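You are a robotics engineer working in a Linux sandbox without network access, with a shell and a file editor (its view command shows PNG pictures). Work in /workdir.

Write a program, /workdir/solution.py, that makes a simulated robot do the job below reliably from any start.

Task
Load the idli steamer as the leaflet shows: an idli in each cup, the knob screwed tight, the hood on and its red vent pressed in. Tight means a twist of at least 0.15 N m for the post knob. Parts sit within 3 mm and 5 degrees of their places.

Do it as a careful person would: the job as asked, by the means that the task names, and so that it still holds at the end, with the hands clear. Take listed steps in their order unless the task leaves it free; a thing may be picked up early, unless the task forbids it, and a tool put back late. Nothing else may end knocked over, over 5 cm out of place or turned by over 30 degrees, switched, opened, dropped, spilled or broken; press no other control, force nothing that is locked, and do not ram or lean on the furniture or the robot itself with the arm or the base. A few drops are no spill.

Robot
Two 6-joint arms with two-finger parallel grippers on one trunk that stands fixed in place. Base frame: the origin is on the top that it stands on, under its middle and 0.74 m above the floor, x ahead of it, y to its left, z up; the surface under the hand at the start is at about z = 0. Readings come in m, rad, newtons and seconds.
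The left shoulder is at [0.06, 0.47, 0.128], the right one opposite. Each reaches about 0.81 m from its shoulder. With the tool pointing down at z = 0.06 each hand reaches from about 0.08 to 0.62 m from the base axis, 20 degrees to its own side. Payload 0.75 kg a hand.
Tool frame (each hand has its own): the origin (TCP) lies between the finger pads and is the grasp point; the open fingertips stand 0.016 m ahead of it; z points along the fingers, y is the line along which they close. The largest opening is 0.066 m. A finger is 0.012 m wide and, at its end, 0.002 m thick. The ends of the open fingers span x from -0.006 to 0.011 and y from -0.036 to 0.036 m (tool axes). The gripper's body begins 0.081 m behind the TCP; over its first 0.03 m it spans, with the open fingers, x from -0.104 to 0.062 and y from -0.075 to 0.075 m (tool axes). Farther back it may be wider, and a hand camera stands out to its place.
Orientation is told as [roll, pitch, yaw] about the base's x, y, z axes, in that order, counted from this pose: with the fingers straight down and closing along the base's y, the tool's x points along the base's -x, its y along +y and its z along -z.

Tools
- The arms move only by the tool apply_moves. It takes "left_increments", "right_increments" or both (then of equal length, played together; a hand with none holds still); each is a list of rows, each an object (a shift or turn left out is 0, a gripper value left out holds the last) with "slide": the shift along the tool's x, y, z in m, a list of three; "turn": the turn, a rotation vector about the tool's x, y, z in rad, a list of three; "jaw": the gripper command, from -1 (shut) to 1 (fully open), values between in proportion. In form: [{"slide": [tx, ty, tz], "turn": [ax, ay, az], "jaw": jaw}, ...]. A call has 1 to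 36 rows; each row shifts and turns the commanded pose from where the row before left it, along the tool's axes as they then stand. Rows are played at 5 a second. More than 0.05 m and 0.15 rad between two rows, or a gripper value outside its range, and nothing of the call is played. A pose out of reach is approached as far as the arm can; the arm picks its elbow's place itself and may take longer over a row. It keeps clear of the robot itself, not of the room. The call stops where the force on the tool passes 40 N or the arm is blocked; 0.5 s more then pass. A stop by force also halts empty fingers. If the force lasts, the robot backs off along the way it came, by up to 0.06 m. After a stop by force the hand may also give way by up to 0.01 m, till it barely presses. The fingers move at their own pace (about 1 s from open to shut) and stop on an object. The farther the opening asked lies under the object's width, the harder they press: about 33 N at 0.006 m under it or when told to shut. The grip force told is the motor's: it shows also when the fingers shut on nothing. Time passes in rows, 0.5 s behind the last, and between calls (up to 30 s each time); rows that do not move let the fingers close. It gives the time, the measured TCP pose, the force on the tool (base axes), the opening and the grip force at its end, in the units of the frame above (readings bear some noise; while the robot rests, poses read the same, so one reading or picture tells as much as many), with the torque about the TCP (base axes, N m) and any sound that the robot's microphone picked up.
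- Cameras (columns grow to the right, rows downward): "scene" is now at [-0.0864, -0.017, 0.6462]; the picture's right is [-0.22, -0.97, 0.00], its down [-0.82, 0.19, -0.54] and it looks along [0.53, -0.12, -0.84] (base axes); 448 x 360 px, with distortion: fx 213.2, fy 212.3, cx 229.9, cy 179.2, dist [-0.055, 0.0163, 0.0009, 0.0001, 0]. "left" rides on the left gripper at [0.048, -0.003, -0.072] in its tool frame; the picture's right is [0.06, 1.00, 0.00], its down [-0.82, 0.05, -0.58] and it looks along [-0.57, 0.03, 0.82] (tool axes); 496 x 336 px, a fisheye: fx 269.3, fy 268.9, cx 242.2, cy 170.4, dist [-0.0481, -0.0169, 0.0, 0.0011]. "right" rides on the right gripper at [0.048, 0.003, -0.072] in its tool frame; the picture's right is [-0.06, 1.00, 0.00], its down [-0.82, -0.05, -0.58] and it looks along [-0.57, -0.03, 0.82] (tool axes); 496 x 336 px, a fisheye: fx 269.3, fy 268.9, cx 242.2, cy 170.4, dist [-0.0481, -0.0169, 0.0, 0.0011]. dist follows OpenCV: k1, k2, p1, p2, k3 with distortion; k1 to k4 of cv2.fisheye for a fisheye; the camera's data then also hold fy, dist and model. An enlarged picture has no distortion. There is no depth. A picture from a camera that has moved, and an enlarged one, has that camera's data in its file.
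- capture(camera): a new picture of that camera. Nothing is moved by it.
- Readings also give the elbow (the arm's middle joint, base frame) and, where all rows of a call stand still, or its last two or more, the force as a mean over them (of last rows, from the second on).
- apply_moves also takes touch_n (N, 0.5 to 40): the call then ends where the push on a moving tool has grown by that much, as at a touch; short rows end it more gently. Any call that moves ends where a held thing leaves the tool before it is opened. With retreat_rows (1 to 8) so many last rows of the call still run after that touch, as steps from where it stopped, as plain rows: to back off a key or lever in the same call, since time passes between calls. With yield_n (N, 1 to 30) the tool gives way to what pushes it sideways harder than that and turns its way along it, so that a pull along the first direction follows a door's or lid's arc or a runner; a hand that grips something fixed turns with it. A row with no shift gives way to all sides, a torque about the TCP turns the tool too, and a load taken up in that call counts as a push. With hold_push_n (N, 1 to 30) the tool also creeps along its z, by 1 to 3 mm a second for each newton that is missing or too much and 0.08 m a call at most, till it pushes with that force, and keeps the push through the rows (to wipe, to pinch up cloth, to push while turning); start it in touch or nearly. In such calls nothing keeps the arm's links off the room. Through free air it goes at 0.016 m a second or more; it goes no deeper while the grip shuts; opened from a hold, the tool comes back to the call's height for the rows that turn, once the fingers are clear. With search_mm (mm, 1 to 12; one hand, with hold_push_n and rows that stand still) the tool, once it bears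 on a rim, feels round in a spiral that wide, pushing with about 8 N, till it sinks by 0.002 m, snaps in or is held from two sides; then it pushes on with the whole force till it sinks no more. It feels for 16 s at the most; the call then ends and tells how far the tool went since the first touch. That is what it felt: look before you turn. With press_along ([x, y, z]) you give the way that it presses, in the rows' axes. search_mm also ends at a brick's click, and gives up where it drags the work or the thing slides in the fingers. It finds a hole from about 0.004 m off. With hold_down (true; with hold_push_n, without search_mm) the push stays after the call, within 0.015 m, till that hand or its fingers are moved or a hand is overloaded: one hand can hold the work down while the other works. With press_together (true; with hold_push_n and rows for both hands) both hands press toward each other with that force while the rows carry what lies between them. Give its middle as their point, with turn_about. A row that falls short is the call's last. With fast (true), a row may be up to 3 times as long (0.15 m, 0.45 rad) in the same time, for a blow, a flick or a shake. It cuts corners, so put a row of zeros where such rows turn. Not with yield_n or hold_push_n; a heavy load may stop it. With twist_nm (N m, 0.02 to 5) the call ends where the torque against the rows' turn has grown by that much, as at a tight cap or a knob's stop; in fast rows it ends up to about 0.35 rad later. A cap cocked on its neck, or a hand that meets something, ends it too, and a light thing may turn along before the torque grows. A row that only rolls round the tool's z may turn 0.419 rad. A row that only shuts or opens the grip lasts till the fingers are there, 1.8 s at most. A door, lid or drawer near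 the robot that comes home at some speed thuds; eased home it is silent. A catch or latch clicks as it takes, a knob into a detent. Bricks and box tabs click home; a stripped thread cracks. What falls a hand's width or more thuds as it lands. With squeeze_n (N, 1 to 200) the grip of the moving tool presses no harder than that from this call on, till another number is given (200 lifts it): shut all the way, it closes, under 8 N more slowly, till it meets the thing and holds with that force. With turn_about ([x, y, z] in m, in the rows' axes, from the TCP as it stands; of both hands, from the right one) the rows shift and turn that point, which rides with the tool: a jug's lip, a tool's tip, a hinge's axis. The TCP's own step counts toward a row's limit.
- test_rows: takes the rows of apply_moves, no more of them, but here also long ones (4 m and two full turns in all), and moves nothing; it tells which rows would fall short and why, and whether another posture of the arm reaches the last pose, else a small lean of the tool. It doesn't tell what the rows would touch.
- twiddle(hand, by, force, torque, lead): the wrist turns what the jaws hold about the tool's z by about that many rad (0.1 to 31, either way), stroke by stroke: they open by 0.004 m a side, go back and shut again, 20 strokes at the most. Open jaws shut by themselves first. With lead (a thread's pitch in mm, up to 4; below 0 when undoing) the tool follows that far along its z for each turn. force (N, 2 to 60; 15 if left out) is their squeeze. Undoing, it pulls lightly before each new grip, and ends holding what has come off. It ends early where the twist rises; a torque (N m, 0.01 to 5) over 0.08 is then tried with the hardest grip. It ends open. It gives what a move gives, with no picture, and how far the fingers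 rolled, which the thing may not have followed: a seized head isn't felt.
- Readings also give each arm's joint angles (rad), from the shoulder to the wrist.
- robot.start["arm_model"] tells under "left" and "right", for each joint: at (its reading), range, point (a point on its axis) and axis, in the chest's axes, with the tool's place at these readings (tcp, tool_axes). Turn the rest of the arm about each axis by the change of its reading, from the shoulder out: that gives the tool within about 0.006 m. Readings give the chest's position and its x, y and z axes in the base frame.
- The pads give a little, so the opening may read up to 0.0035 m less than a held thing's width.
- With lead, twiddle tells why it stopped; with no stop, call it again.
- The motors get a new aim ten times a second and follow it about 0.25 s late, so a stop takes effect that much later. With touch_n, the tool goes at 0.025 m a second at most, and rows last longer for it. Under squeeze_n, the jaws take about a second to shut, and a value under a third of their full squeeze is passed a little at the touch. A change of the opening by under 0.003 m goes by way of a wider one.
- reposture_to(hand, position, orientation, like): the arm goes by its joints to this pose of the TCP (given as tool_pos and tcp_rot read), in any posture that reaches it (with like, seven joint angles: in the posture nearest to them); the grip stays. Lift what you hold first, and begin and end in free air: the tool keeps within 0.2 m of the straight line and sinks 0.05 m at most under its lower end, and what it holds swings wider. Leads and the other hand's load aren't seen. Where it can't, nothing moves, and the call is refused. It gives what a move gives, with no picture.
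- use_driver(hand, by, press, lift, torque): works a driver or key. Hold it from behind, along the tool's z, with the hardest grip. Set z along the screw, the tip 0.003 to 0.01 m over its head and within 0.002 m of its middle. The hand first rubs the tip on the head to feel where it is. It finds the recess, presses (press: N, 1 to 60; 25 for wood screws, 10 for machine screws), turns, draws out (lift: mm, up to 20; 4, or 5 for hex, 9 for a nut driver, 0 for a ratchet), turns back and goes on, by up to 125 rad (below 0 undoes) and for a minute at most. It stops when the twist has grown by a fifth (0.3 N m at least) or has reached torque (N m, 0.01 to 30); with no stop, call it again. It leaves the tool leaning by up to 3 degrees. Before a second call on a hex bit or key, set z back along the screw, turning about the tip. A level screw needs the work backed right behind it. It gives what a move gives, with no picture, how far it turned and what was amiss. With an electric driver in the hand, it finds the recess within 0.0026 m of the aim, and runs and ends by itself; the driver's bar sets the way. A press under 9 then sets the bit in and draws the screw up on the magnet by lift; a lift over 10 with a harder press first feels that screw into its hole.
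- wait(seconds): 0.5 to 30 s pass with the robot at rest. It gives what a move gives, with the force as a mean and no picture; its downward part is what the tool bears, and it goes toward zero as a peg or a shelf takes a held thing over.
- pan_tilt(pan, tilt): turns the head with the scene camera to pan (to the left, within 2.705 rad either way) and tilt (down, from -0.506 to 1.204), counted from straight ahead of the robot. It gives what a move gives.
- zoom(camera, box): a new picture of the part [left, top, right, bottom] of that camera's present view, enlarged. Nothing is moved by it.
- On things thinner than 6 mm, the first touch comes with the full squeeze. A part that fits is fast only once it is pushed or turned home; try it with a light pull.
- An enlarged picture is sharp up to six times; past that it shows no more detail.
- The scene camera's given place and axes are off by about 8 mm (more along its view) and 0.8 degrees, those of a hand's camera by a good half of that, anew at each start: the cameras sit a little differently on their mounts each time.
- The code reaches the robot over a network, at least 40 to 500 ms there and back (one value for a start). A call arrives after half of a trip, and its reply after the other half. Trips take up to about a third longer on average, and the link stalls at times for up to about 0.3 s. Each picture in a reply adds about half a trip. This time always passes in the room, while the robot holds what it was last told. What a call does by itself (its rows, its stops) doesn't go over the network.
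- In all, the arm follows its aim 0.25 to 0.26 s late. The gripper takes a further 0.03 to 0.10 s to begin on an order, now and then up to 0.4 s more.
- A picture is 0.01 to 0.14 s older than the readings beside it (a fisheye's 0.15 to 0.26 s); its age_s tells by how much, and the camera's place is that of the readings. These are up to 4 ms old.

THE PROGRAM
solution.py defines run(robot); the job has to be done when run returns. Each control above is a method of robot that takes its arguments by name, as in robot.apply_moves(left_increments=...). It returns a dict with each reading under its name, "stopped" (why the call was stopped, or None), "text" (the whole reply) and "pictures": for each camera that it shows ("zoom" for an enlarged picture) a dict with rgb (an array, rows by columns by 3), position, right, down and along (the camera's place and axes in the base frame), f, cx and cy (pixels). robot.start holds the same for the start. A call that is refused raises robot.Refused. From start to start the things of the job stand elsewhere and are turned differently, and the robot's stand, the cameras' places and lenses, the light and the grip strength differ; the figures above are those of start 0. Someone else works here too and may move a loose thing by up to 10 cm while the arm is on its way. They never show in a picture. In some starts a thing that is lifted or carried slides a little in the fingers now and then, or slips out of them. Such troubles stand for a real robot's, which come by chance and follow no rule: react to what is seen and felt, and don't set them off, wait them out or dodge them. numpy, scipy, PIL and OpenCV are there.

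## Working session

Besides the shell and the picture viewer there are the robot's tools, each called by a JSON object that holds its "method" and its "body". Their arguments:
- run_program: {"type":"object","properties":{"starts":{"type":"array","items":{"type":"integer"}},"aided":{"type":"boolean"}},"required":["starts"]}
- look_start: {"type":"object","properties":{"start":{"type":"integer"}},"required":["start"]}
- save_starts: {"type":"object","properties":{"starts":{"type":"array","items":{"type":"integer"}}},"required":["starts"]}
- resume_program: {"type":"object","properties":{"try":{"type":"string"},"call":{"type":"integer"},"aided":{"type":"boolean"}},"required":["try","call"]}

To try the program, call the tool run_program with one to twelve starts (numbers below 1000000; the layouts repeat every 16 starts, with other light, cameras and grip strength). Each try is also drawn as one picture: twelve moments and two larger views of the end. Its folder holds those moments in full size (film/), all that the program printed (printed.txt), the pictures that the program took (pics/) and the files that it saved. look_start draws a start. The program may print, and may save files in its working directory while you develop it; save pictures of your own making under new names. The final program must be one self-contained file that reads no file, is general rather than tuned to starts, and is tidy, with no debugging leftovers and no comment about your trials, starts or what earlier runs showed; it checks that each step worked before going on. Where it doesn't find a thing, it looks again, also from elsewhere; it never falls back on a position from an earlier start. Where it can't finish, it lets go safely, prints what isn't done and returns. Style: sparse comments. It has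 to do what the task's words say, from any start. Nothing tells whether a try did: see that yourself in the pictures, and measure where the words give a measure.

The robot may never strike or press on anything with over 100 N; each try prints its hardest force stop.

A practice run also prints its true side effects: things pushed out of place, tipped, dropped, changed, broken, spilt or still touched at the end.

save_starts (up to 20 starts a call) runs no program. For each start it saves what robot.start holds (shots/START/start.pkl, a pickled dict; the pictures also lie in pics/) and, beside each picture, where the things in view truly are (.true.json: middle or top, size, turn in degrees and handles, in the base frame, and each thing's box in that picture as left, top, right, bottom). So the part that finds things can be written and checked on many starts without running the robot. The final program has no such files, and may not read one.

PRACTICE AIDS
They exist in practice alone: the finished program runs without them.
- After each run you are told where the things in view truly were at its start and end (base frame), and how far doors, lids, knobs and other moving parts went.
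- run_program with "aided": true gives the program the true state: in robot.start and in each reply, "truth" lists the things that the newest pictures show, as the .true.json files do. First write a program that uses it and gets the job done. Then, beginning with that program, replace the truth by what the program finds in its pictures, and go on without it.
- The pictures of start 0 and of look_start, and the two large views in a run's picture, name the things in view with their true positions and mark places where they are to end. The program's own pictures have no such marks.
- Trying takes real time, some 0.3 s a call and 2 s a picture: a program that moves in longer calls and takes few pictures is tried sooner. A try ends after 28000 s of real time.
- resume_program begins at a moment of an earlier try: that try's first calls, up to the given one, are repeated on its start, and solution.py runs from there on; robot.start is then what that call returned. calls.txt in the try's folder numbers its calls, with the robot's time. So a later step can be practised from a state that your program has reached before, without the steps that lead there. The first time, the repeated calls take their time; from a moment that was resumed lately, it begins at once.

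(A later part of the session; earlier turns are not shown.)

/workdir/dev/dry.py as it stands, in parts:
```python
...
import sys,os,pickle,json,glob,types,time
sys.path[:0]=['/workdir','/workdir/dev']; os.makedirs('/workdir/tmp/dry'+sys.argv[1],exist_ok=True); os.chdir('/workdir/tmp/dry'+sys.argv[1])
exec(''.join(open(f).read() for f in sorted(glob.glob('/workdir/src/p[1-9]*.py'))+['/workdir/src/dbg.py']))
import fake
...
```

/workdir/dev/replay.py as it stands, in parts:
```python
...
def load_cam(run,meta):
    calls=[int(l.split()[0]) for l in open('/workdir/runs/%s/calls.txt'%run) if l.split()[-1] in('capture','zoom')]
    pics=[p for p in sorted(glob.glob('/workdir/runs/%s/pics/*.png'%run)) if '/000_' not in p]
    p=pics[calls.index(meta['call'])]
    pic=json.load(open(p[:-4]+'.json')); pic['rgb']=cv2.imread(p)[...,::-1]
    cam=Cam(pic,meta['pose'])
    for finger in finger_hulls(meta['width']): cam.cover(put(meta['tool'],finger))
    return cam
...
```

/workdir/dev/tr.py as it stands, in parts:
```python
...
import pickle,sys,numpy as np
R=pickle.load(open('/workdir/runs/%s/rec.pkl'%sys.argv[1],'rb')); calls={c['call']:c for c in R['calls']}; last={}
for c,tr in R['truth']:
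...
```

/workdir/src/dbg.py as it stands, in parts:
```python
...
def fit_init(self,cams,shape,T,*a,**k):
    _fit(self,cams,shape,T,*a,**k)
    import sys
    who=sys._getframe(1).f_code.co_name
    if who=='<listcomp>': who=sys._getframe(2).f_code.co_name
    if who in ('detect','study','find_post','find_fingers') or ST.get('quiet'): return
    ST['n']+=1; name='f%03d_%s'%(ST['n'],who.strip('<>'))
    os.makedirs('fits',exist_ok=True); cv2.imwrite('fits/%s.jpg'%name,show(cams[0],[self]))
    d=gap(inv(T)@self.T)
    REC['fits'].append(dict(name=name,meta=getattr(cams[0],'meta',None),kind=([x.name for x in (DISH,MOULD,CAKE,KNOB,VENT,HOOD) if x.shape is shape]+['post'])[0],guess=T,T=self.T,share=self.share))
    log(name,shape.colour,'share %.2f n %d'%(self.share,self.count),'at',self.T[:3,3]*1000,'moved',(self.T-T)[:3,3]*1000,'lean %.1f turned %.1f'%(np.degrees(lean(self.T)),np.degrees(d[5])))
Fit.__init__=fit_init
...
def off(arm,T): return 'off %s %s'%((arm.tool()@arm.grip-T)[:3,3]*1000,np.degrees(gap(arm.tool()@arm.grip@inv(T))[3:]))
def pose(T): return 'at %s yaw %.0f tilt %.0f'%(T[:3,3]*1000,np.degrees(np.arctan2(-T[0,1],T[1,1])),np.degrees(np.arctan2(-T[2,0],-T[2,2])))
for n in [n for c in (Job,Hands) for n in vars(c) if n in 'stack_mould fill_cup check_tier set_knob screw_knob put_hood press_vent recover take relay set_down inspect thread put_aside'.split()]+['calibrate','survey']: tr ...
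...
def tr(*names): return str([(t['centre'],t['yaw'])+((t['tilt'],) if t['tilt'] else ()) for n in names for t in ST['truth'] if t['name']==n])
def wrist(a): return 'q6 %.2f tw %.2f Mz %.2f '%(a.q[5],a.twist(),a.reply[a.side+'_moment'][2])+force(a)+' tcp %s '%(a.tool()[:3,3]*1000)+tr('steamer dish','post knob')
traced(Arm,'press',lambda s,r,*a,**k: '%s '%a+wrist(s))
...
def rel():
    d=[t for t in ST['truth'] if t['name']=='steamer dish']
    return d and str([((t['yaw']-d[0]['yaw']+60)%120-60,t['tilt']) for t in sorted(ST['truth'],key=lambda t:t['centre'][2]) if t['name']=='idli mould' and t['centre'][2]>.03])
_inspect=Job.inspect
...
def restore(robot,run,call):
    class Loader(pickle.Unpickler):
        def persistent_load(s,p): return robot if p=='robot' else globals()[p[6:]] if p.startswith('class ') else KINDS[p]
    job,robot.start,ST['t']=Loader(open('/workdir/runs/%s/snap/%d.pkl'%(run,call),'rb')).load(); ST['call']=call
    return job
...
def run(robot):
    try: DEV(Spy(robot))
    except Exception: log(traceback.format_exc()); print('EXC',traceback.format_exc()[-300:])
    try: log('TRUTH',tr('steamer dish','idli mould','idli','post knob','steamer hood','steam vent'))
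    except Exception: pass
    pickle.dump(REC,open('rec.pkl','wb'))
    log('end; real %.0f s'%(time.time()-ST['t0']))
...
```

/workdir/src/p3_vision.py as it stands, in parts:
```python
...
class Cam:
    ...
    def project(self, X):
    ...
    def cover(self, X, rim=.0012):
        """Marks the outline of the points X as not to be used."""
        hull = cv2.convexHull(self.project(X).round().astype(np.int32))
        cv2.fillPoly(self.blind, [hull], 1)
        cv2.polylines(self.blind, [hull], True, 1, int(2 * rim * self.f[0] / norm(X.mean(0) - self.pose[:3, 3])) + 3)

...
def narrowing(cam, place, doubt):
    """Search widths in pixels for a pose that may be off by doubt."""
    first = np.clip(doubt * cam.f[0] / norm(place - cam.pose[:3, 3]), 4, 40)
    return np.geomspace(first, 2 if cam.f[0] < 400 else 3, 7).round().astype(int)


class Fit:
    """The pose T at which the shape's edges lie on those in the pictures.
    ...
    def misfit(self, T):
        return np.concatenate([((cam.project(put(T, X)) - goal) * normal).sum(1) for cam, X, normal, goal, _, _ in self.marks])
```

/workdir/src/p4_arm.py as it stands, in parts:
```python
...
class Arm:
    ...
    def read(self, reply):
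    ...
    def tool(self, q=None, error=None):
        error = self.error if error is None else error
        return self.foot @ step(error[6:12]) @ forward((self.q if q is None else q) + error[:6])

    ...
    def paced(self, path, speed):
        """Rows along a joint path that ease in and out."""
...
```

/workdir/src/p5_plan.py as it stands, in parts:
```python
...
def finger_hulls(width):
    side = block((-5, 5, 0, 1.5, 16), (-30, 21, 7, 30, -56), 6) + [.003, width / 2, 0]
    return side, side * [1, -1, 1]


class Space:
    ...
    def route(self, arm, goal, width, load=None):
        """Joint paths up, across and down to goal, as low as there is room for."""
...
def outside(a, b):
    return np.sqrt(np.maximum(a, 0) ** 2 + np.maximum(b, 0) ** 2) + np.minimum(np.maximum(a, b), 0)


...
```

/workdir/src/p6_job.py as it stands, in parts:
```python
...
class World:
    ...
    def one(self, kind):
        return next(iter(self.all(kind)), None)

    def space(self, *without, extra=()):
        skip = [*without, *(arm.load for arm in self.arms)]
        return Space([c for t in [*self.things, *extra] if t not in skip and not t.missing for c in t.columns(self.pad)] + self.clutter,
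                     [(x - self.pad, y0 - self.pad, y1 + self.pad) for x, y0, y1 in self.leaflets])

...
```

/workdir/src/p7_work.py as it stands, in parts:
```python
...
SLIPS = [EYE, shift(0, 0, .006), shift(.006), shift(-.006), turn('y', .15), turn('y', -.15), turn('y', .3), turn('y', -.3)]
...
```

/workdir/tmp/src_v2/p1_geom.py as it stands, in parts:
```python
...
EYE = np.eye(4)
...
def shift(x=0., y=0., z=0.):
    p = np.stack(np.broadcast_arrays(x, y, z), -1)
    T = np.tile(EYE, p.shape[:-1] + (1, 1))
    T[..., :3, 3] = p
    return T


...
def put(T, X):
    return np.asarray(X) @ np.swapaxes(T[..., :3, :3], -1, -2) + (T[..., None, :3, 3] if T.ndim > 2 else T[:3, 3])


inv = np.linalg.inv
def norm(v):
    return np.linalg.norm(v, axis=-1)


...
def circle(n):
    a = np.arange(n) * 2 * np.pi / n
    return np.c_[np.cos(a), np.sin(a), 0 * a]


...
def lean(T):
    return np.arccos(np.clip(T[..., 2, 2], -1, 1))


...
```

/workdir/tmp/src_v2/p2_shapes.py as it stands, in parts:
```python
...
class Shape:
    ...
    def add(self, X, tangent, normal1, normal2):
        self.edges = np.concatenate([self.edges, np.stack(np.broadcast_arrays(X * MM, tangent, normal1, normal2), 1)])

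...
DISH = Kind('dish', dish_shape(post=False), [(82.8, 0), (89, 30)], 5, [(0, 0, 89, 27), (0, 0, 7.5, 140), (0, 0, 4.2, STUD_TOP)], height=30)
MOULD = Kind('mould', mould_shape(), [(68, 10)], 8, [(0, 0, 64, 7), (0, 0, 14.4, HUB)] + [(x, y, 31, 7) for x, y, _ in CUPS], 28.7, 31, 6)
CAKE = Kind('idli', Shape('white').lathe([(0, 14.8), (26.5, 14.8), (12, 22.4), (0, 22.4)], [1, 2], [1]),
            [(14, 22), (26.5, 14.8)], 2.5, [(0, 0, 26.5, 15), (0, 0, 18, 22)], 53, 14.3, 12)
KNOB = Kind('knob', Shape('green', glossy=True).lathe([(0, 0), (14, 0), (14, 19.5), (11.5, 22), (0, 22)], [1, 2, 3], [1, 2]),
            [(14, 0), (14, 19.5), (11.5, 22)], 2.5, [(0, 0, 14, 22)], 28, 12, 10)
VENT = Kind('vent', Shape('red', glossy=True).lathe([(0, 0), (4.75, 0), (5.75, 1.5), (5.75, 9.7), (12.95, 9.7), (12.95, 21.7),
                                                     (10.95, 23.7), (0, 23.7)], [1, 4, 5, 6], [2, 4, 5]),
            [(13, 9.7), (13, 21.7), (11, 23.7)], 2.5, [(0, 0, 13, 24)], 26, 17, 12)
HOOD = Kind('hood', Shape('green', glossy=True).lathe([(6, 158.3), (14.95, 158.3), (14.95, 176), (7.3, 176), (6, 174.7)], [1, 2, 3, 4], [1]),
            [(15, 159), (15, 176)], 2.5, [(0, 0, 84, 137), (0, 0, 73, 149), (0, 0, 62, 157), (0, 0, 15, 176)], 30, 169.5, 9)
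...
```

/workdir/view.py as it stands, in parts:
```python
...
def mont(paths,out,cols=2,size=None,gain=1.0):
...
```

```bash
cd /workdir && cat > dev/lib2.py <<'EOF'
import sys,pickle,time,glob,json,os; sys.path[:0]=['/workdir','/workdir/dev']
exec(''.join(open(f).read() for f in sorted(glob.glob('/workdir/src/p[1-9]*.py'))))
from view import mont
np.set_printoptions(linewidth=200,suppress=True,precision=2)
KINDS={k.name:k for k in (DISH,MOULD,CAKE,KNOB,VENT,HOOD)}
class Dummy:
    class Refused(Exception): pass
def restore(run,call,robot=None):
    robot=robot or Dummy()
    class Loader(pickle.Unpickler):
        def persistent_load(s,p): return robot if p=='robot' else globals()[p[6:]] if p.startswith('class ') else KINDS[p]
    job,robot.start,t=Loader(open('/workdir/runs/%s/snap/%d.pkl'%(run,call),'rb')).load()
    return job
def rec(run): return pickle.load(open('/workdir/runs/%s/rec.pkl'%run,'rb'))
def pic_of(run,call):
    calls=[int(l.split()[0]) for l in open('/workdir/runs/%s/calls.txt'%run) if l.split()[-1] in('capture','zoom')]
    pics=[p for p in sorted(glob.glob('/workdir/runs/%s/pics/*.png'%run)) if '/000_' not in p]
    p=pics[calls.index(call)]
    pic=json.load(open(p[:-4]+'.json')); pic['rgb']=cv2.imread(p)[...,::-1]
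    return pic
def load_cam(run,meta):
    cam=Cam(pic_of(run,meta['call']),meta['pose'])
    for finger in finger_hulls(meta['width']): cam.cover(put(meta['tool'],finger))
    return cam
def show(cam,fits=(),up=1,g=.75,blind=True):
    im=(255*(np.clip(cam.rgb[...,::-1],0,255)/255.)**g).astype(np.uint8)
    if blind: im[cv2.morphologyEx(cam.blind,cv2.MORPH_GRADIENT,np.ones((2,2),np.uint8))>0]=(0,200,255)
    im=cv2.resize(im,None,fx=up,fy=up,interpolation=cv2.INTER_CUBIC)
    for f in fits:
        for c,X,n,goal,w,rim in f.marks:
            if c is not cam: continue
            uv=cam.project(put(f.T,X))
            for u,r,k in zip(uv,((uv-goal)*n).sum(1),w):
                cv2.circle(im,tuple(int(x) for x in ((u+.5)*up-.5)*8),8,(255,0,255) if k==0 else (255,255,0) if abs(r)<1.2 else (0,0,255),-1,cv2.LINE_AA,3)
    return im
def truth_at(R,call,name):
    out=None
    for c,tr in R['truth']:
        if c>call: break
        now=[t for t in tr if t['name']==name]
        if now: out=now
    return out
EOF
cat > dev/j1.py <<'EOF'
from lib2 import *
run='015_start101'; job=restore(run,592); R=rec(run); calls={c['call']:c for c in R['calls']}
arm=job.right; arm.q=calls[589]['q']
f=[f for f in R['fits'] if f['name'].startswith('f145')][0]
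arm.grip=inv(arm.tool())@f['T']
goal=arm.tool(calls[591]['q'])
print('knob',job.one(KNOB).place*1000, 'dish',job.one(DISH).place*1000)
load = put(arm.grip, np.vstack([circle(24) * r + [x, y, 0] for x, y, r, _ in arm.load.kind.columns]))
legs=job.space().route(arm,goal,.029,load)
for leg in legs:
    print('leg')
    for q in arm.paced(leg,.16):
        H=arm.tool(q)@arm.grip; rim=put(H,circle(200)*.0845)
        d=outside(norm(rim[:,:2]-[.395,-.175])-.014,rim[:,2]-.168)
        print(H[:3,3]*1000,'lean %.1f'%np.degrees(lean(H)),'knob dist %.1f'%(d.min()*1000))
EOF
python3 dev/j1.py; cat view.py | head -30
```

```text
knob [ 384.52 -181.89  137.36] dish [ 394.6  -173.35   -0.61]
leg
[507.07   0.58  37.31] lean 0.5 knob dist 109.8
[507.08   0.59  68.4 ] lean 0.5 knob dist 109.8
[507.06   0.57  81.69] lean 0.5 knob dist 109.8
leg
[504.5   -2.11  87.35] lean 0.5 knob dist 106.2
[499.33  -7.55  98.59] lean 0.5 knob dist 98.8
[491.57 -15.69 115.47] lean 0.5 knob dist 87.8
[481.23 -26.55 137.96] lean 0.5 knob dist 73.2
[473.47 -34.7  154.84] lean 0.5 knob dist 62.3
[468.3  -40.12 166.09] lean 0.5 knob dist 55.0
[465.68 -42.87 171.69] lean 0.5 knob dist 51.5
leg
[464.47 -45.61 171.98] lean 0.5 knob dist 48.6
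[461.78 -51.48 172.47] lean 0.5 knob dist 42.2
[457.02 -61.65 173.32] lean 0.5 knob dist 31.3
[449.16 -77.76 174.7 ] lean 0.5 knob dist 14.7
[ 436.93 -101.35  176.78] lean 0.5 knob dist 9.0
[ 423.71 -125.1   178.89] lean 0.4 knob dist 17.0
[ 412.63 -143.78  180.61] lean 0.4 knob dist 36.9
[ 404.04 -157.6   181.9 ] lean 0.5 knob dist 52.7
[ 398.17 -166.71  182.75] lean 0.5 knob dist 63.3
[ 395.2  -171.24  183.17] lean 0.5 knob dist 68.3
import sys,cv2,numpy as np
def mont(paths,out,cols=2,size=None,gain=1.0):
    ims=[cv2.imread(p) if isinstance(p,str) else p for p in paths]
    W=size or max(i.shape[1] for i in ims)
    ims=[cv2.resize(i,(W,int(i.shape[0]*W/i.shape[1])),interpolation=cv2.INTER_CUBIC if W>i.shape[1] else cv2.INTER_AREA) for i in ims]
    H=max(i.shape[0] for i in ims)
    rows=(len(ims)+cols-1)//cols
    M=np.zeros((rows*H,cols*W,3),np.uint8)
    for k,i in enumerate(ims):
        if gain!=1: i=(255*(i/255.)**(1/gain)).astype(np.uint8)
        i=i.copy()
        if isinstance(paths[k],str): cv2.putText(i,paths[k].split('/')[-1][:-4],(3,14),0,.5,(0,255,255),1)
        M[k//cols*H:k//cols*H+i.shape[0],k%cols*W:k%cols*W+W]=i
    cv2.imwrite(out,M)
if __name__=='__main__':
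    mont(sys.argv[4:],'tmp/v.png',int(sys.argv[1]),int(sys.argv[2]),float(sys.argv[3]))
def scatter(x,y,c=None,title='',W=300,H=260,line=False):
    im=np.full((H,W,3),255,np.uint8); x,y=np.asarray(x,float),np.asarray(y,float)
    lo,hi=np.array([x.min(),y.min()]),np.array([x.max(),y.max()]); pad=(hi-lo)*.06+1e-9; lo,hi=lo-pad,hi+pad
    f=lambda a,b:(int((a-lo[0])/(hi[0]-lo[0])*W),int(H-(b-lo[1])/(hi[1]-lo[1])*H))
    cv2.line(im,f(lo[0],0),f(hi[0],0),(180,180,180)); cv2.line(im,f(0,lo[1]),f(0,hi[1]),(180,180,180))
    c=np.zeros(len(x)) if c is None else (np.asarray(c,float)-np.min(c))/(np.ptp(c)+1e-9)
    for a,b,k in zip(x,y,c): cv2.circle(im,f(a,b),2,(int(255*(1-k)),0,int(255*k)),-1)
    cv2.putText(im,'%s y %.3g..%.3g'%(title,y.min(),y.max()),(3,12),0,.45,(0,0,0)); cv2.putText(im,'x %.3g..%.3g'%(x.min(),x.max()),(3,H-4),0,.45,(0,0,0)); cv2.rectangle(im,(0,0),(W-1,H-1),(0,0,0))
    return im
```

```bash
cd /workdir && python3 view.py 3 420 1.0 runs/015_start101/fits/f145*.jpg runs/015_start101/fits/f146*.jpg runs/015_start101/fits/f152*.jpg runs/015_start101/fits/f153*.jpg runs/015_start101/fits/f154*.jpg runs/015_start101/fits/f155*.jpg && echo ok
```

```text
ok
```

View /workdir/tmp/v.png

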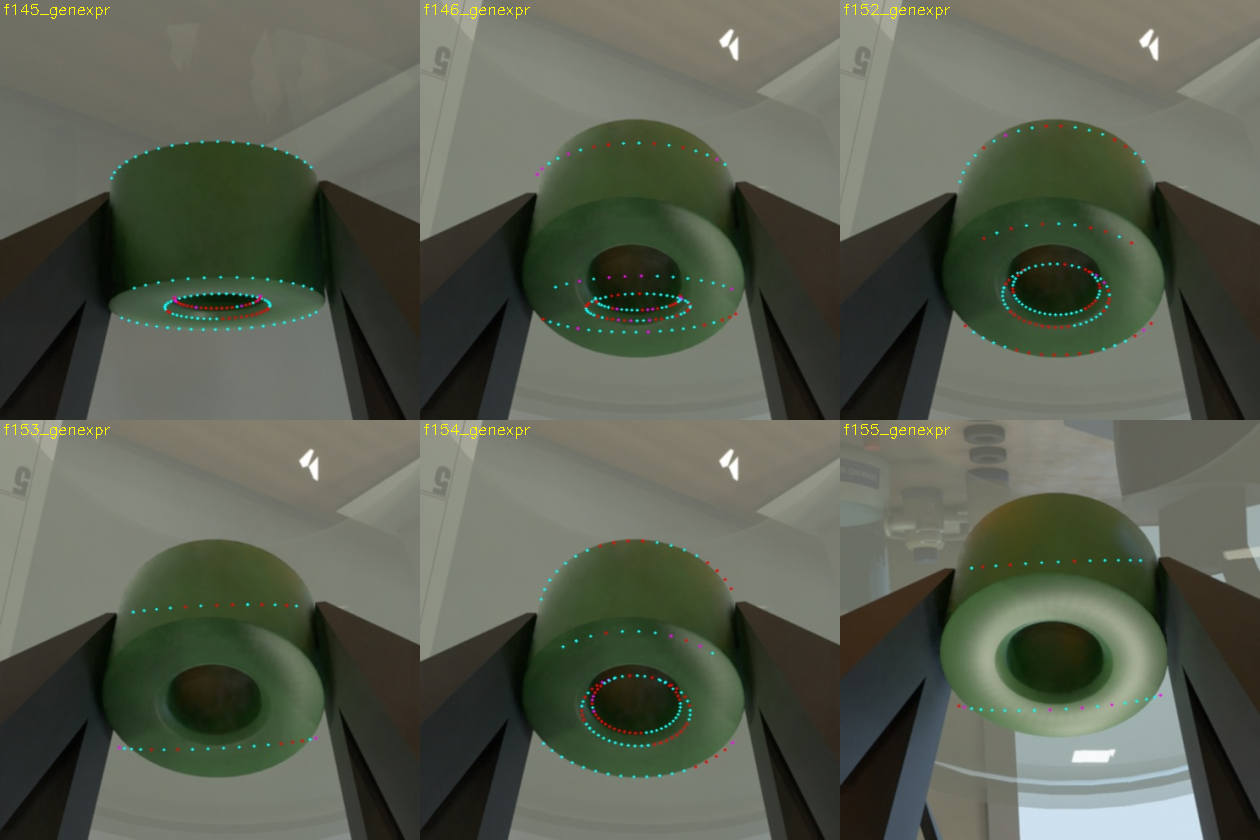

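```bash
cd /workdir && cat > dev/j2.py <<'EOF'
from lib2 import *
NAME={'idli':'idli','mould':'idli mould','knob':'post knob','vent':'steam vent','hood':'steamer hood'}
def inhand(run):
    R=rec(run); calls=sorted([c for c in R['calls'] if c['call']],key=lambda c:c['call']); seen=set()
    for f in R['fits']:
        m=f['meta']
        if not m or m['call'] in seen: continue
        prev=[c for c in calls if c['call']<m['call'] and c['side']==m['side']][-1]
        if prev['load']==f['kind']:
            seen.add(m['call']); tr=truth_at(R,m['call'],NAME[f['kind']])
            kind=KINDS[f['kind']]
            t=min(tr,key=lambda t:norm(np.array(t['centre'])-put(f['guess'],kind.middle)))
            yield f,kind,t,prev
def strength(fit,reach):
    rim=np.concatenate([m[5] for m in fit.marks]); w=np.concatenate([m[4] for m in fit.marks])
    return (w*(np.abs(fit.misfit(fit.T))<.6*reach))[rim].sum()/max(fit.count,12)
if __name__=='__main__':
  out=[]
  for run in sys.argv[2:]:
    for f,kind,t,prev in inhand(run):
        cam=load_cam(run,f['meta']); T0=f['guess']; grip=inv(f['meta']['tool'])@T0
        pivot=inv(grip)@shift(0,0,kind.depth)
        prior=(.002 if kind is KNOB else .004,.0007,.004,.015,.04 if kind in (CAKE,KNOB) else .1,.015)
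        row=[]
        for slip,doubt in [(EYE,.002)]+[(s,.006) for s in SLIPS]:
            reaches=narrowing(cam,T0[:3,3],doubt)
            fit=Fit([cam],kind.shape,T0@pivot@slip@inv(pivot),reaches,prior,pivot=pivot)
            row.append((fit.share,strength(fit,reaches[-1]),fit.count,fit.T))
        out.append((run,f['meta']['call'],kind.name,t,T0,prev['who'],row))
  pickle.dump(out,open('/workdir/tmp/j2_%s.pkl'%sys.argv[1],'wb'))
EOF
time (OMP_NUM_THREADS=1 python3 dev/j2.py a 015_start10{0,1,2,3} & OMP_NUM_THREADS=1 python3 dev/j2.py b 015_start10{4,5,6,7}; wait)
```

```text
real	0m58.339s
user	1m48.717s
sys	0m0.457s
```

```bash
cd /workdir && cat > dev/j3.py <<'EOF'
from lib2 import *
D=pickle.load(open('tmp/j2_a.pkl','rb'))+pickle.load(open('tmp/j2_b.pkl','rb'))
print(len(D))
for name in ('idli','mould','knob','hood','vent'):
    S=np.array([(r[6][0][0],r[6][0][1]) for r in D if r[2]==name]); print(name,len(S),'share pct',np.percentile(S[:,0],[0,5,25,50,100]),'strength',np.percentile(S[:,1],[0,5,25,50,100]))
for run,call,name,t,T0,who,row in D:
    kind=KINDS[name]; mid=lambda T: put(T,kind.middle)
    sh=np.array([r[0] for r in row]); st=np.array([r[1] for r in row])
    i=next((k for k in range(len(row)) if sh[k]>.8),sh.argmax()); j=st.argmax()
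    far=lambda a,b: norm(put(a,kind.hull)-put(b,kind.hull)).max()*1000
    if max(far(row[i][3],row[j][3]),far(row[0][3],row[j][3]))>1.5:
        def d(k): return '%d: sh %.2f st %.2f moved %.1f lean %.0f dxy %s'%(k,sh[k],st[k],far(row[k][3],T0),np.degrees(lean(row[k][3])),((mid(row[k][3])-t['centre'])*1000)[:2].round())
        print(run[-3:],call,name,'tilt',t['tilt'],who[-5:-3],'|',' | '.join(d(k) for k in dict.fromkeys([0,i,j])), 'pick',i,j)
EOF
python3 dev/j3.py
```

```text
419
idli 235 share pct [0.62 0.78 0.85 0.95 1.  ] strength [0.45 0.76 0.82 0.92 1.  ]
mould 90 share pct [0.58 0.66 0.8  0.93 1.  ] strength [0.58 0.66 0.8  0.93 1.  ]
knob 28 share pct [0.85 0.87 0.94 0.99 1.  ] strength [0.75 0.86 0.91 0.97 1.  ]
hood 35 share pct [0.71 0.74 0.97 0.97 1.  ] strength [0.35 0.63 0.97 0.97 1.  ]
vent 31 share pct [0.88 0.91 0.95 0.97 1.  ] strength [0.88 0.91 0.95 0.97 1.  ]
100 81 idli tilt 1 ['take', 'slide'] | 0: sh 0.80 st 0.80 moved 1.6 lean 3 dxy [-7. -6.] | 1: sh 0.82 st 0.81 moved 1.6 lean 3 dxy [-7. -6.] | 4: sh 0.95 st 0.95 moved 1.1 lean 1 dxy [-6. -5.] pick 1 4
100 84 idli tilt 4 ['bring', 'go'] | 0: sh 0.80 st 0.80 moved 0.1 lean 0 dxy [-2. -4.] | 4: sh 0.82 st 0.65 moved 3.5 lean 3 dxy [-4. -4.] pick 4 0
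100 92 idli tilt 1 ['fill_cup', 'aim'] | 0: sh 0.80 st 0.75 moved 1.4 lean 2 dxy [-4. -3.] | 6: sh 0.85 st 0.85 moved 5.2 lean 8 dxy [-3. -4.] pick 0 6
100 100 idli tilt 1 ['fill_cup', 'aim'] | 0: sh 0.85 st 0.83 moved 1.1 lean 2 dxy [-3. -4.] | 6: sh 0.84 st 0.83 moved 5.2 lean 7 dxy [-3. -4.] pick 0 6
100 111 idli tilt 1 ['take', 'slide'] | 0: sh 0.77 st 0.75 moved 1.1 lean 5 dxy [-11.  -7.] | 2: sh 0.87 st 0.84 moved 2.8 lean 7 dxy [-9. -6.] pick 2 2
100 120 idli tilt 8 ['fill_cup', 'aim'] | 0: sh 0.80 st 0.78 moved 0.4 lean 1 dxy [-6. -4.] | 4: sh 0.90 st 0.80 moved 4.1 lean 5 dxy [-5. -3.] pick 4 4
100 136 idli tilt 1 ['take', 'slide'] | 0: sh 0.79 st 0.79 moved 1.6 lean 5 dxy [-13.  -5.] | 2: sh 0.85 st 0.85 moved 2.1 lean 7 dxy [-11.  -5.] | 6: sh 0.87 st 0.85 moved 4.4 lean 8 dxy [-10.  -5.] pick 2 6
100 138 idli tilt 7 ['bring', 'go'] | 0: sh 0.81 st 0.81 moved 0.4 lean 1 dxy [-6. -4.] | 2: sh 0.83 st 0.83 moved 1.5 lean 1 dxy [-5. -4.] pick 0 2
100 143 idli tilt 7 ['fill_cup', 'aim'] | 0: sh 0.76 st 0.76 moved 2.8 lean 2 dxy [-5. -6.] | 4: sh 0.88 st 0.81 moved 4.3 lean 4 dxy [-2. -2.] pick 4 4
100 146 idli tilt 4 ['fill_cup', 'aim'] | 0: sh 0.79 st 0.76 moved 0.9 lean 1 dxy [-3. -2.] | 4: sh 0.88 st 0.79 moved 4.0 lean 3 dxy [-1.  0.] pick 4 4
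100 177 idli tilt 8 ['fill_cup', 'aim'] | 0: sh 0.78 st 0.78 moved 4.3 lean 2 dxy [-6. -5.] | 4: sh 0.83 st 0.77 moved 3.9 lean 5 dxy [-3. -1.] pick 4 0
100 181 idli tilt 4 ['fill_cup', 'aim'] | 0: sh 0.78 st 0.70 moved 1.6 lean 1 dxy [-3. -2.] | 6: sh 0.80 st 0.79 moved 4.1 lean 5 dxy [-4. -4.] | 2: sh 0.80 st 0.80 moved 3.9 lean 5 dxy [-5. -4.] pick 6 2
100 186 idli tilt 8 ['fill_cup', 'aim'] | 0: sh 0.78 st 0.78 moved 5.2 lean 2 dxy [-6. -6.] | 4: sh 0.81 st 0.75 moved 3.6 lean 4 dxy [-4. -2.] pick 4 0
100 264 idli tilt 1 ['take', 'slide'] | 0: sh 0.79 st 0.63 moved 3.1 lean 2 dxy [-6. -4.] | 1: sh 0.86 st 0.85 moved 6.1 lean 4 dxy [-9. -5.] | 6: sh 0.88 st 0.87 moved 4.4 lean 7 dxy [-7. -4.] pick 1 6
100 266 idli tilt 4 ['bring', 'go'] | 0: sh 0.84 st 0.83 moved 0.2 lean 0 dxy [-7. -6.] | 5: sh 0.98 st 0.92 moved 3.0 lean 2 dxy [-5. -4.] pick 0 5
100 367 idli tilt 1 ['bring', 'go'] | 0: sh 0.98 st 0.98 moved 0.3 lean 1 dxy [-5. -4.] | 6: sh 0.98 st 0.98 moved 3.5 lean 7 dxy [-5. -4.] pick 0 6
100 372 idli tilt 1 ['fill_cup', 'aim'] | 0: sh 0.98 st 0.98 moved 0.1 lean 0 dxy [-5. -4.] | 5: sh 1.00 st 1.00 moved 2.0 lean 4 dxy [-5. -4.] pick 0 5
100 390 idli tilt 1 ['fill_cup', 'aim'] | 0: sh 0.85 st 0.85 moved 0.2 lean 0 dxy [-4. -3.] | 6: sh 0.92 st 0.92 moved 3.8 lean 7 dxy [-5. -3.] pick 0 6
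100 416 idli tilt 0 ['fill_cup', 'aim'] | 0: sh 0.95 st 0.95 moved 0.1 lean 0 dxy [-4. -5.] | 5: sh 0.97 st 0.97 moved 2.2 lean 4 dxy [-4. -5.] pick 0 5
100 430 knob tilt 0 ['take', 'slide'] | 0: sh 1.00 st 0.75 moved 5.0 lean 1 dxy [-5. -3.] | 1: sh 1.00 st 1.00 moved 3.1 lean 1 dxy [-4. -0.] pick 0 1
100 432 knob tilt 1 ['bring', 'go'] | 0: sh 1.00 st 1.00 moved 4.5 lean 1 dxy [-5. -4.] | 5: sh 1.00 st 1.00 moved 7.4 lean 8 dxy [-4. -3.] pick 0 5
100 563 hood tilt 0 ['take', 'slide'] | 0: sh 0.74 st 0.74 moved 1.5 lean 0 dxy [-1. -5.] | 1: sh 0.89 st 0.89 moved 0.7 lean 0 dxy [-2. -6.] pick 1 1
101 138 idli tilt 1 ['take', 'slide'] | 0: sh 0.83 st 0.83 moved 2.0 lean 4 dxy [-4.  0.] | 6: sh 0.85 st 0.83 moved 4.4 lean 7 dxy [-2.  0.] pick 0 6
101 140 idli tilt 5 ['bring', 'go'] | 0: sh 0.83 st 0.83 moved 0.1 lean 0 dxy [-0.  2.] | 6: sh 0.85 st 0.84 moved 4.9 lean 3 dxy [-0.  0.] pick 0 6
101 179 idli tilt 0 ['take', 'slide'] | 0: sh 0.78 st 0.78 moved 2.5 lean 6 dxy [-7.  1.] | 1: sh 0.83 st 0.83 moved 1.8 lean 7 dxy [-6.  1.] | 2: sh 0.92 st 0.91 moved 3.6 lean 8 dxy [-4.  0.] pick 1 2
101 181 idli tilt 7 ['bring', 'go'] | 0: sh 0.77 st 0.77 moved 1.0 lean 1 dxy [-4. -1.] | 2: sh 0.87 st 0.86 moved 3.9 lean 2 dxy [-2.  0.] pick 2 2
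101 237 idli tilt 3 ['bring', 'go'] | 0: sh 0.90 st 0.77 moved 0.3 lean 1 dxy [-0.  0.] | 6: sh 0.84 st 0.84 moved 4.2 lean 5 dxy [-0.  0.] pick 0 6
101 592 hood tilt 31 ['bring', 'go'] | 0: sh 0.71 st 0.35 moved 1.1 lean 1 dxy [-32. -26.] | 7: sh 0.74 st 0.28 moved 6.8 lean 17 dxy [-31. -25.] | 8: sh 0.68 st 0.61 moved 8.8 lean 26 dxy [-34. -27.] pick 7 8
102 97 idli tilt 9 ['take', 'slide'] | 0: sh 0.85 st 0.83 moved 2.6 lean 4 dxy [-2. -3.] | 6: sh 0.85 st 0.85 moved 2.8 lean 1 dxy [-0. -3.] pick 0 6
102 100 idli tilt 5 ['bring', 'go'] | 0: sh 0.80 st 0.80 moved 0.2 lean 1 dxy [ 3. -1.] | 4: sh 0.95 st 0.73 moved 3.8 lean 3 dxy [ 0. -2.] pick 4 0
102 129 idli tilt 0 ['take', 'slide'] | 0: sh 0.88 st 0.71 moved 0.7 lean 3 dxy [ 1. -3.] | 6: sh 0.82 st 0.80 moved 4.6 lean 8 dxy [ 1. -3.] pick 0 6
102 131 idli tilt 3 ['bring', 'go'] | 0: sh 0.91 st 0.72 moved 0.3 lean 1 dxy [ 2. -1.] | 6: sh 0.85 st 0.83 moved 4.6 lean 6 dxy [ 2. -1.] pick 0 6
102 152 idli tilt 1 ['take', 'slide'] | 0: sh 0.92 st 0.89 moved 0.6 lean 1 dxy [ 1. -1.] | 8: sh 0.97 st 0.95 moved 6.5 lean 12 dxy [-0. -2.] pick 0 8
102 158 idli tilt 1 ['aim', 'slide'] | 0: sh 0.90 st 0.90 moved 0.2 lean 0 dxy [ 1. -0.] | 6: sh 0.97 st 0.97 moved 3.6 lean 8 dxy [ 2. -1.] pick 0 6
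102 237 idli tilt 1 ['take', 'slide'] | 0: sh 0.89 st 0.89 moved 1.7 lean 4 dxy [ 1. -2.] | 5: sh 0.95 st 0.95 moved 1.3 lean 2 dxy [ 1. -2.] pick 0 5
102 356 idli tilt 0 ['take', 'slide'] | 0: sh 0.97 st 0.96 moved 0.7 lean 1 dxy [-1.  3.] | 5: sh 0.98 st 0.98 moved 2.5 lean 3 dxy [-1.  3.] pick 0 5
102 358 idli tilt 2 ['bring', 'go'] | 0: sh 0.97 st 0.95 moved 0.8 lean 2 dxy [ 0. -1.] | 6: sh 1.00 st 0.98 moved 4.4 lean 9 dxy [ 0. -1.] pick 0 6
102 378 idli tilt 12 ['take', 'slide'] | 0: sh 0.97 st 0.97 moved 1.9 lean 3 dxy [0. 2.] | 5: sh 0.97 st 0.97 moved 3.3 lean 4 dxy [0. 2.] pick 0 5
102 381 idli tilt 10 ['bring', 'go'] | 0: sh 1.00 st 1.00 moved 0.2 lean 0 dxy [ 1. -2.] | 5: sh 1.00 st 1.00 moved 1.9 lean 3 dxy [ 1. -2.] pick 0 5
102 411 knob tilt 1 ['set_knob', 'aim'] | 0: sh 0.97 st 0.97 moved 0.7 lean 0 dxy [1. 0.] | 6: sh 1.00 st 1.00 moved 5.0 lean 7 dxy [-0. -1.] pick 0 6
103 81 idli tilt 0 ['take', 'slide'] | 0: sh 0.82 st 0.79 moved 2.2 lean 5 dxy [-2. -2.] | 2: sh 0.87 st 0.85 moved 1.2 lean 6 dxy [-2. -1.] pick 0 2
103 102 idli tilt 0 ['take', 'slide'] | 0: sh 0.92 st 0.85 moved 2.6 lean 5 dxy [-1. -2.] | 6: sh 0.87 st 0.86 moved 3.3 lean 8 dxy [-0.  0.] pick 0 6
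103 123 idli tilt 1 ['take', 'slide'] | 0: sh 0.88 st 0.79 moved 1.0 lean 3 dxy [1. 2.] | 3: sh 0.86 st 0.83 moved 5.5 lean 5 dxy [-3.  1.] pick 0 3
103 125 idli tilt 3 ['bring', 'go'] | 0: sh 0.91 st 0.71 moved 0.6 lean 1 dxy [-0.  1.] | 2: sh 0.84 st 0.84 moved 4.1 lean 3 dxy [-2. -1.] pick 0 2
103 254 idli tilt 4 ['bring', 'go'] | 0: sh 0.80 st 0.80 moved 0.4 lean 1 dxy [-1.  1.] | 6: sh 0.84 st 0.84 moved 4.2 lean 3 dxy [0. 2.] pick 0 6
103 320 idli tilt 0 ['take', 'slide'] | 0: sh 0.94 st 0.89 moved 1.0 lean 2 dxy [2. 2.] | 6: sh 0.95 st 0.93 moved 3.2 lean 4 dxy [2. 2.] pick 0 6
103 362 idli tilt 0 ['take', 'slide'] | 0: sh 1.00 st 1.00 moved 0.4 lean 1 dxy [3. 1.] | 6: sh 1.00 st 1.00 moved 5.6 lean 10 dxy [2. 1.] pick 0 6
103 383 knob tilt 1 ['take', 'slide'] | 0: sh 0.97 st 0.97 moved 0.6 lean 1 dxy [-0.  1.] | 6: sh 1.00 st 1.00 moved 3.7 lean 7 dxy [-1. -0.] pick 0 6
103 385 knob tilt 1 ['bring', 'go'] | 0: sh 0.97 st 0.97 moved 0.3 lean 1 dxy [0. 3.] | 5: sh 0.98 st 0.98 moved 3.2 lean 8 dxy [1. 3.] pick 0 5
103 394 knob tilt 0 ['set_knob', 'aim'] | 0: sh 0.89 st 0.89 moved 0.5 lean 0 dxy [1. 2.] | 8: sh 0.94 st 0.94 moved 11.1 lean 16 dxy [-2. -1.] pick 0 8
104 81 idli tilt 4 ['bring', 'go'] | 0: sh 0.76 st 0.76 moved 3.2 lean 1 dxy [5. 6.] | 4: sh 0.82 st 0.69 moved 3.7 lean 4 dxy [1. 5.] | 6: sh 0.78 st 0.78 moved 3.0 lean 4 dxy [3. 5.] pick 4 6
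104 88 idli tilt 0 ['fill_cup', 'aim'] | 0: sh 0.82 st 0.69 moved 0.2 lean 0 dxy [1. 5.] | 8: sh 0.82 st 0.81 moved 5.9 lean 8 dxy [3. 5.] pick 0 8
104 110 idli tilt 0 ['take', 'slide'] | 0: sh 0.93 st 0.89 moved 0.3 lean 1 dxy [9. 3.] | 5: sh 0.97 st 0.92 moved 1.9 lean 4 dxy [9. 3.] pick 0 5
104 116 idli tilt 0 ['aim', 'slide'] | 0: sh 0.98 st 0.98 moved 0.6 lean 1 dxy [5. 5.] | 6: sh 1.00 st 1.00 moved 3.8 lean 8 dxy [4. 5.] pick 0 6
104 130 idli tilt 1 ['take', 'slide'] | 0: sh 0.78 st 0.64 moved 1.1 lean 3 dxy [4. 5.] | 6: sh 0.80 st 0.77 moved 4.3 lean 9 dxy [5. 6.] pick 6 6
104 311 idli tilt 0 ['take', 'slide'] | 0: sh 0.97 st 0.97 moved 1.1 lean 1 dxy [8. 3.] | 6: sh 0.98 st 0.98 moved 5.2 lean 8 dxy [7. 3.] pick 0 6
104 318 idli tilt 0 ['fill_cup', 'aim'] | 0: sh 0.98 st 0.98 moved 0.4 lean 0 dxy [4. 6.] | 6: sh 1.00 st 1.00 moved 4.2 lean 8 dxy [5. 5.] pick 0 6
104 349 knob tilt 1 ['take', 'slide'] | 0: sh 0.85 st 0.85 moved 0.3 lean 1 dxy [4. 4.] | 5: sh 1.00 st 1.00 moved 3.4 lean 8 dxy [5. 5.] pick 0 5
104 357 knob tilt 0 ['set_knob', 'aim'] | 0: sh 0.88 st 0.88 moved 0.6 lean 1 dxy [5. 6.] | 5: sh 1.00 st 1.00 moved 3.2 lean 8 dxy [5. 7.] pick 0 5
105 103 idli tilt 2 ['fill_cup', 'aim'] | 0: sh 0.79 st 0.79 moved 2.4 lean 5 dxy [-5.  3.] | 6: sh 0.82 st 0.82 moved 7.2 lean 8 dxy [-5.  1.] pick 6 6
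105 111 idli tilt 4 ['fill_cup', 'aim'] | 0: sh 0.80 st 0.80 moved 1.5 lean 0 dxy [-5.  2.] | 6: sh 0.81 st 0.81 moved 4.5 lean 3 dxy [-5.  1.] pick 0 6
105 130 idli tilt 1 ['aim', 'slide'] | 0: sh 0.98 st 0.98 moved 0.1 lean 0 dxy [-5.  2.] | 5: sh 1.00 st 1.00 moved 2.9 lean 5 dxy [-4.  2.] pick 0 5
105 150 idli tilt 5 ['aim', 'slide'] | 0: sh 0.78 st 0.78 moved 0.2 lean 0 dxy [-8. -0.] | 4: sh 0.92 st 0.91 moved 3.0 lean 3 dxy [-6.  1.] pick 4 4
105 245 idli tilt 0 ['take', 'slide'] | 0: sh 0.95 st 0.94 moved 0.7 lean 0 dxy [-7.  2.] | 6: sh 0.95 st 0.95 moved 4.1 lean 8 dxy [-8.  2.] pick 0 6
105 258 idli tilt 1 ['fill_cup', 'aim'] | 0: sh 0.98 st 0.98 moved 0.6 lean 1 dxy [-7.  2.] | 6: sh 1.00 st 1.00 moved 3.5 lean 7 dxy [-6.  2.] pick 0 6
106 133 idli tilt 1 ['take', 'slide'] | 0: sh 0.82 st 0.79 moved 1.4 lean 4 dxy [-0.  1.] | 4: sh 0.93 st 0.91 moved 2.4 lean 6 dxy [1. 2.] pick 0 4
106 136 idli tilt 6 ['bring', 'go'] | 0: sh 0.80 st 0.80 moved 0.8 lean 1 dxy [2. 3.] | 1: sh 0.87 st 0.87 moved 0.4 lean 1 dxy [2. 3.] | 2: sh 0.87 st 0.87 moved 1.9 lean 1 dxy [2. 3.] pick 1 2
106 177 idli tilt 1 ['take', 'slide'] | 0: sh 0.89 st 0.79 moved 1.5 lean 2 dxy [1. 2.] | 6: sh 0.80 st 0.80 moved 4.3 lean 8 dxy [0. 2.] pick 0 6
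106 179 idli tilt 2 ['bring', 'go'] | 0: sh 0.91 st 0.80 moved 0.2 lean 1 dxy [2. 2.] | 2: sh 0.87 st 0.86 moved 4.5 lean 6 dxy [1. 2.] pick 0 2
106 187 idli tilt 3 ['fill_cup', 'aim'] | 0: sh 0.83 st 0.82 moved 0.1 lean 1 dxy [1. 2.] | 2: sh 0.85 st 0.84 moved 3.7 lean 5 dxy [0. 2.] pick 0 2
106 238 idli tilt 0 ['take', 'slide'] | 0: sh 0.89 st 0.83 moved 0.8 lean 1 dxy [1. 2.] | 6: sh 0.95 st 0.91 moved 2.5 lean 3 dxy [1. 2.] pick 0 6
106 278 idli tilt 0 ['take', 'slide'] | 0: sh 0.62 st 0.45 moved 1.2 lean 4 dxy [4. 4.] | 1: sh 0.89 st 0.88 moved 7.3 lean 1 dxy [4. 4.] | 3: sh 0.89 st 0.88 moved 7.2 lean 1 dxy [4. 4.] pick 1 3
106 298 idli tilt 1 ['take', 'slide'] | 0: sh 0.86 st 0.83 moved 2.3 lean 4 dxy [-1.  2.] | 6: sh 0.87 st 0.86 moved 3.7 lean 8 dxy [1. 2.] pick 0 6
106 441 idli tilt 1 ['fill_cup', 'aim'] | 0: sh 0.95 st 0.95 moved 0.1 lean 1 dxy [0. 3.] | 6: sh 0.98 st 0.98 moved 3.0 lean 6 dxy [1. 2.] pick 0 6
106 693 vent tilt 0 ['take', 'slide'] | 0: sh 0.95 st 0.95 moved 1.3 lean 0 dxy [2. 2.] | 6: sh 0.97 st 0.97 moved 1.2 lean 3 dxy [2. 3.] pick 0 6
107 79 idli tilt 5 ['bring', 'go'] | 0: sh 0.78 st 0.78 moved 0.1 lean 1 dxy [-2.  5.] | 4: sh 0.95 st 0.73 moved 3.6 lean 3 dxy [-5.  4.] | 5: sh 0.81 st 0.81 moved 0.4 lean 1 dxy [-2.  5.] pick 4 5
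107 105 idli tilt 1 ['take', 'slide'] | 0: sh 0.86 st 0.78 moved 0.8 lean 2 dxy [-2.  6.] | 2: sh 0.88 st 0.82 moved 3.8 lean 5 dxy [-5.  5.] pick 0 2
107 128 idli tilt 4 ['bring', 'go'] | 0: sh 0.97 st 0.97 moved 3.1 lean 1 dxy [-2.  6.] | 6: sh 0.98 st 0.98 moved 6.2 lean 7 dxy [-3.  6.] pick 0 6
107 149 idli tilt 4 ['bring', 'go'] | 0: sh 0.83 st 0.82 moved 0.1 lean 2 dxy [-6.  3.] | 4: sh 0.97 st 0.87 moved 3.2 lean 2 dxy [-4.  5.] pick 0 4
107 155 idli tilt 5 ['fill_cup', 'aim'] | 0: sh 0.80 st 0.80 moved 0.1 lean 0 dxy [-5.  3.] | 6: sh 0.80 st 0.79 moved 5.1 lean 3 dxy [-4.  5.] pick 6 0
107 158 idli tilt 8 ['fill_cup', 'aim'] | 0: sh 0.83 st 0.83 moved 4.7 lean 3 dxy [-6.  3.] | 7: sh 0.88 st 0.87 moved 6.9 lean 7 dxy [-5.  4.] pick 0 7
107 162 idli tilt 6 ['fill_cup', 'aim'] | 0: sh 0.82 st 0.82 moved 0.3 lean 1 dxy [-5.  4.] | 4: sh 0.93 st 0.93 moved 3.1 lean 3 dxy [-4.  5.] pick 0 4
107 243 idli tilt 0 ['take', 'slide'] | 0: sh 0.97 st 0.97 moved 0.6 lean 2 dxy [0. 4.] | 6: sh 0.98 st 0.98 moved 4.3 lean 6 dxy [-0.  4.] pick 0 6
107 331 idli tilt 0 ['take', 'slide'] | 0: sh 0.97 st 0.96 moved 0.6 lean 2 dxy [-1.  5.] | 6: sh 1.00 st 0.99 moved 3.9 lean 7 dxy [-2.  5.] pick 0 6
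107 355 idli tilt 1 ['bring', 'go'] | 0: sh 1.00 st 1.00 moved 0.9 lean 0 dxy [-4.  4.] | 6: sh 1.00 st 1.00 moved 4.1 lean 7 dxy [-4.  5.] pick 0 6
107 361 idli tilt 0 ['fill_cup', 'aim'] | 0: sh 0.98 st 0.98 moved 0.2 lean 0 dxy [-4.  4.] | 5: sh 1.00 st 1.00 moved 2.8 lean 5 dxy [-4.  4.] pick 0 5
```

```bash
cd /workdir && cat > dev/j4.py <<'EOF'
from lib2 import *
from j2 import inhand,strength
ims=[]
for spec in sys.argv[1:]:
    s,c=spec.split(':'); run='015_start'+s
    for f,kind,t,prev in inhand(run):
        if f['meta']['call']!=int(c): continue
        cam=load_cam(run,f['meta']); T0=f['guess']; grip=inv(f['meta']['tool'])@T0
        pivot=inv(grip)@shift(0,0,kind.depth)
        prior=(.002 if kind is KNOB else .004,.0007,.004,.015,.04 if kind in (CAKE,KNOB) else .1,.015)
        fit=Fit([cam],kind.shape,T0,narrowing(cam,T0[:3,3],.002),prior,pivot=pivot)
        im=show(cam,[fit]); cv2.putText(im,spec+' tilt %.0f'%np.degrees(np.arctan2(grip[0,2],-grip[2,2])),(5,20),0,.6,(0,255,255),2); ims.append(im)
mont(ims,'tmp/v.png',3,496)
EOF
python3 dev/j4.py 100:111 101:179 100:143 100:177 107:149 107:158 && echo ok
```

```text
ok
```

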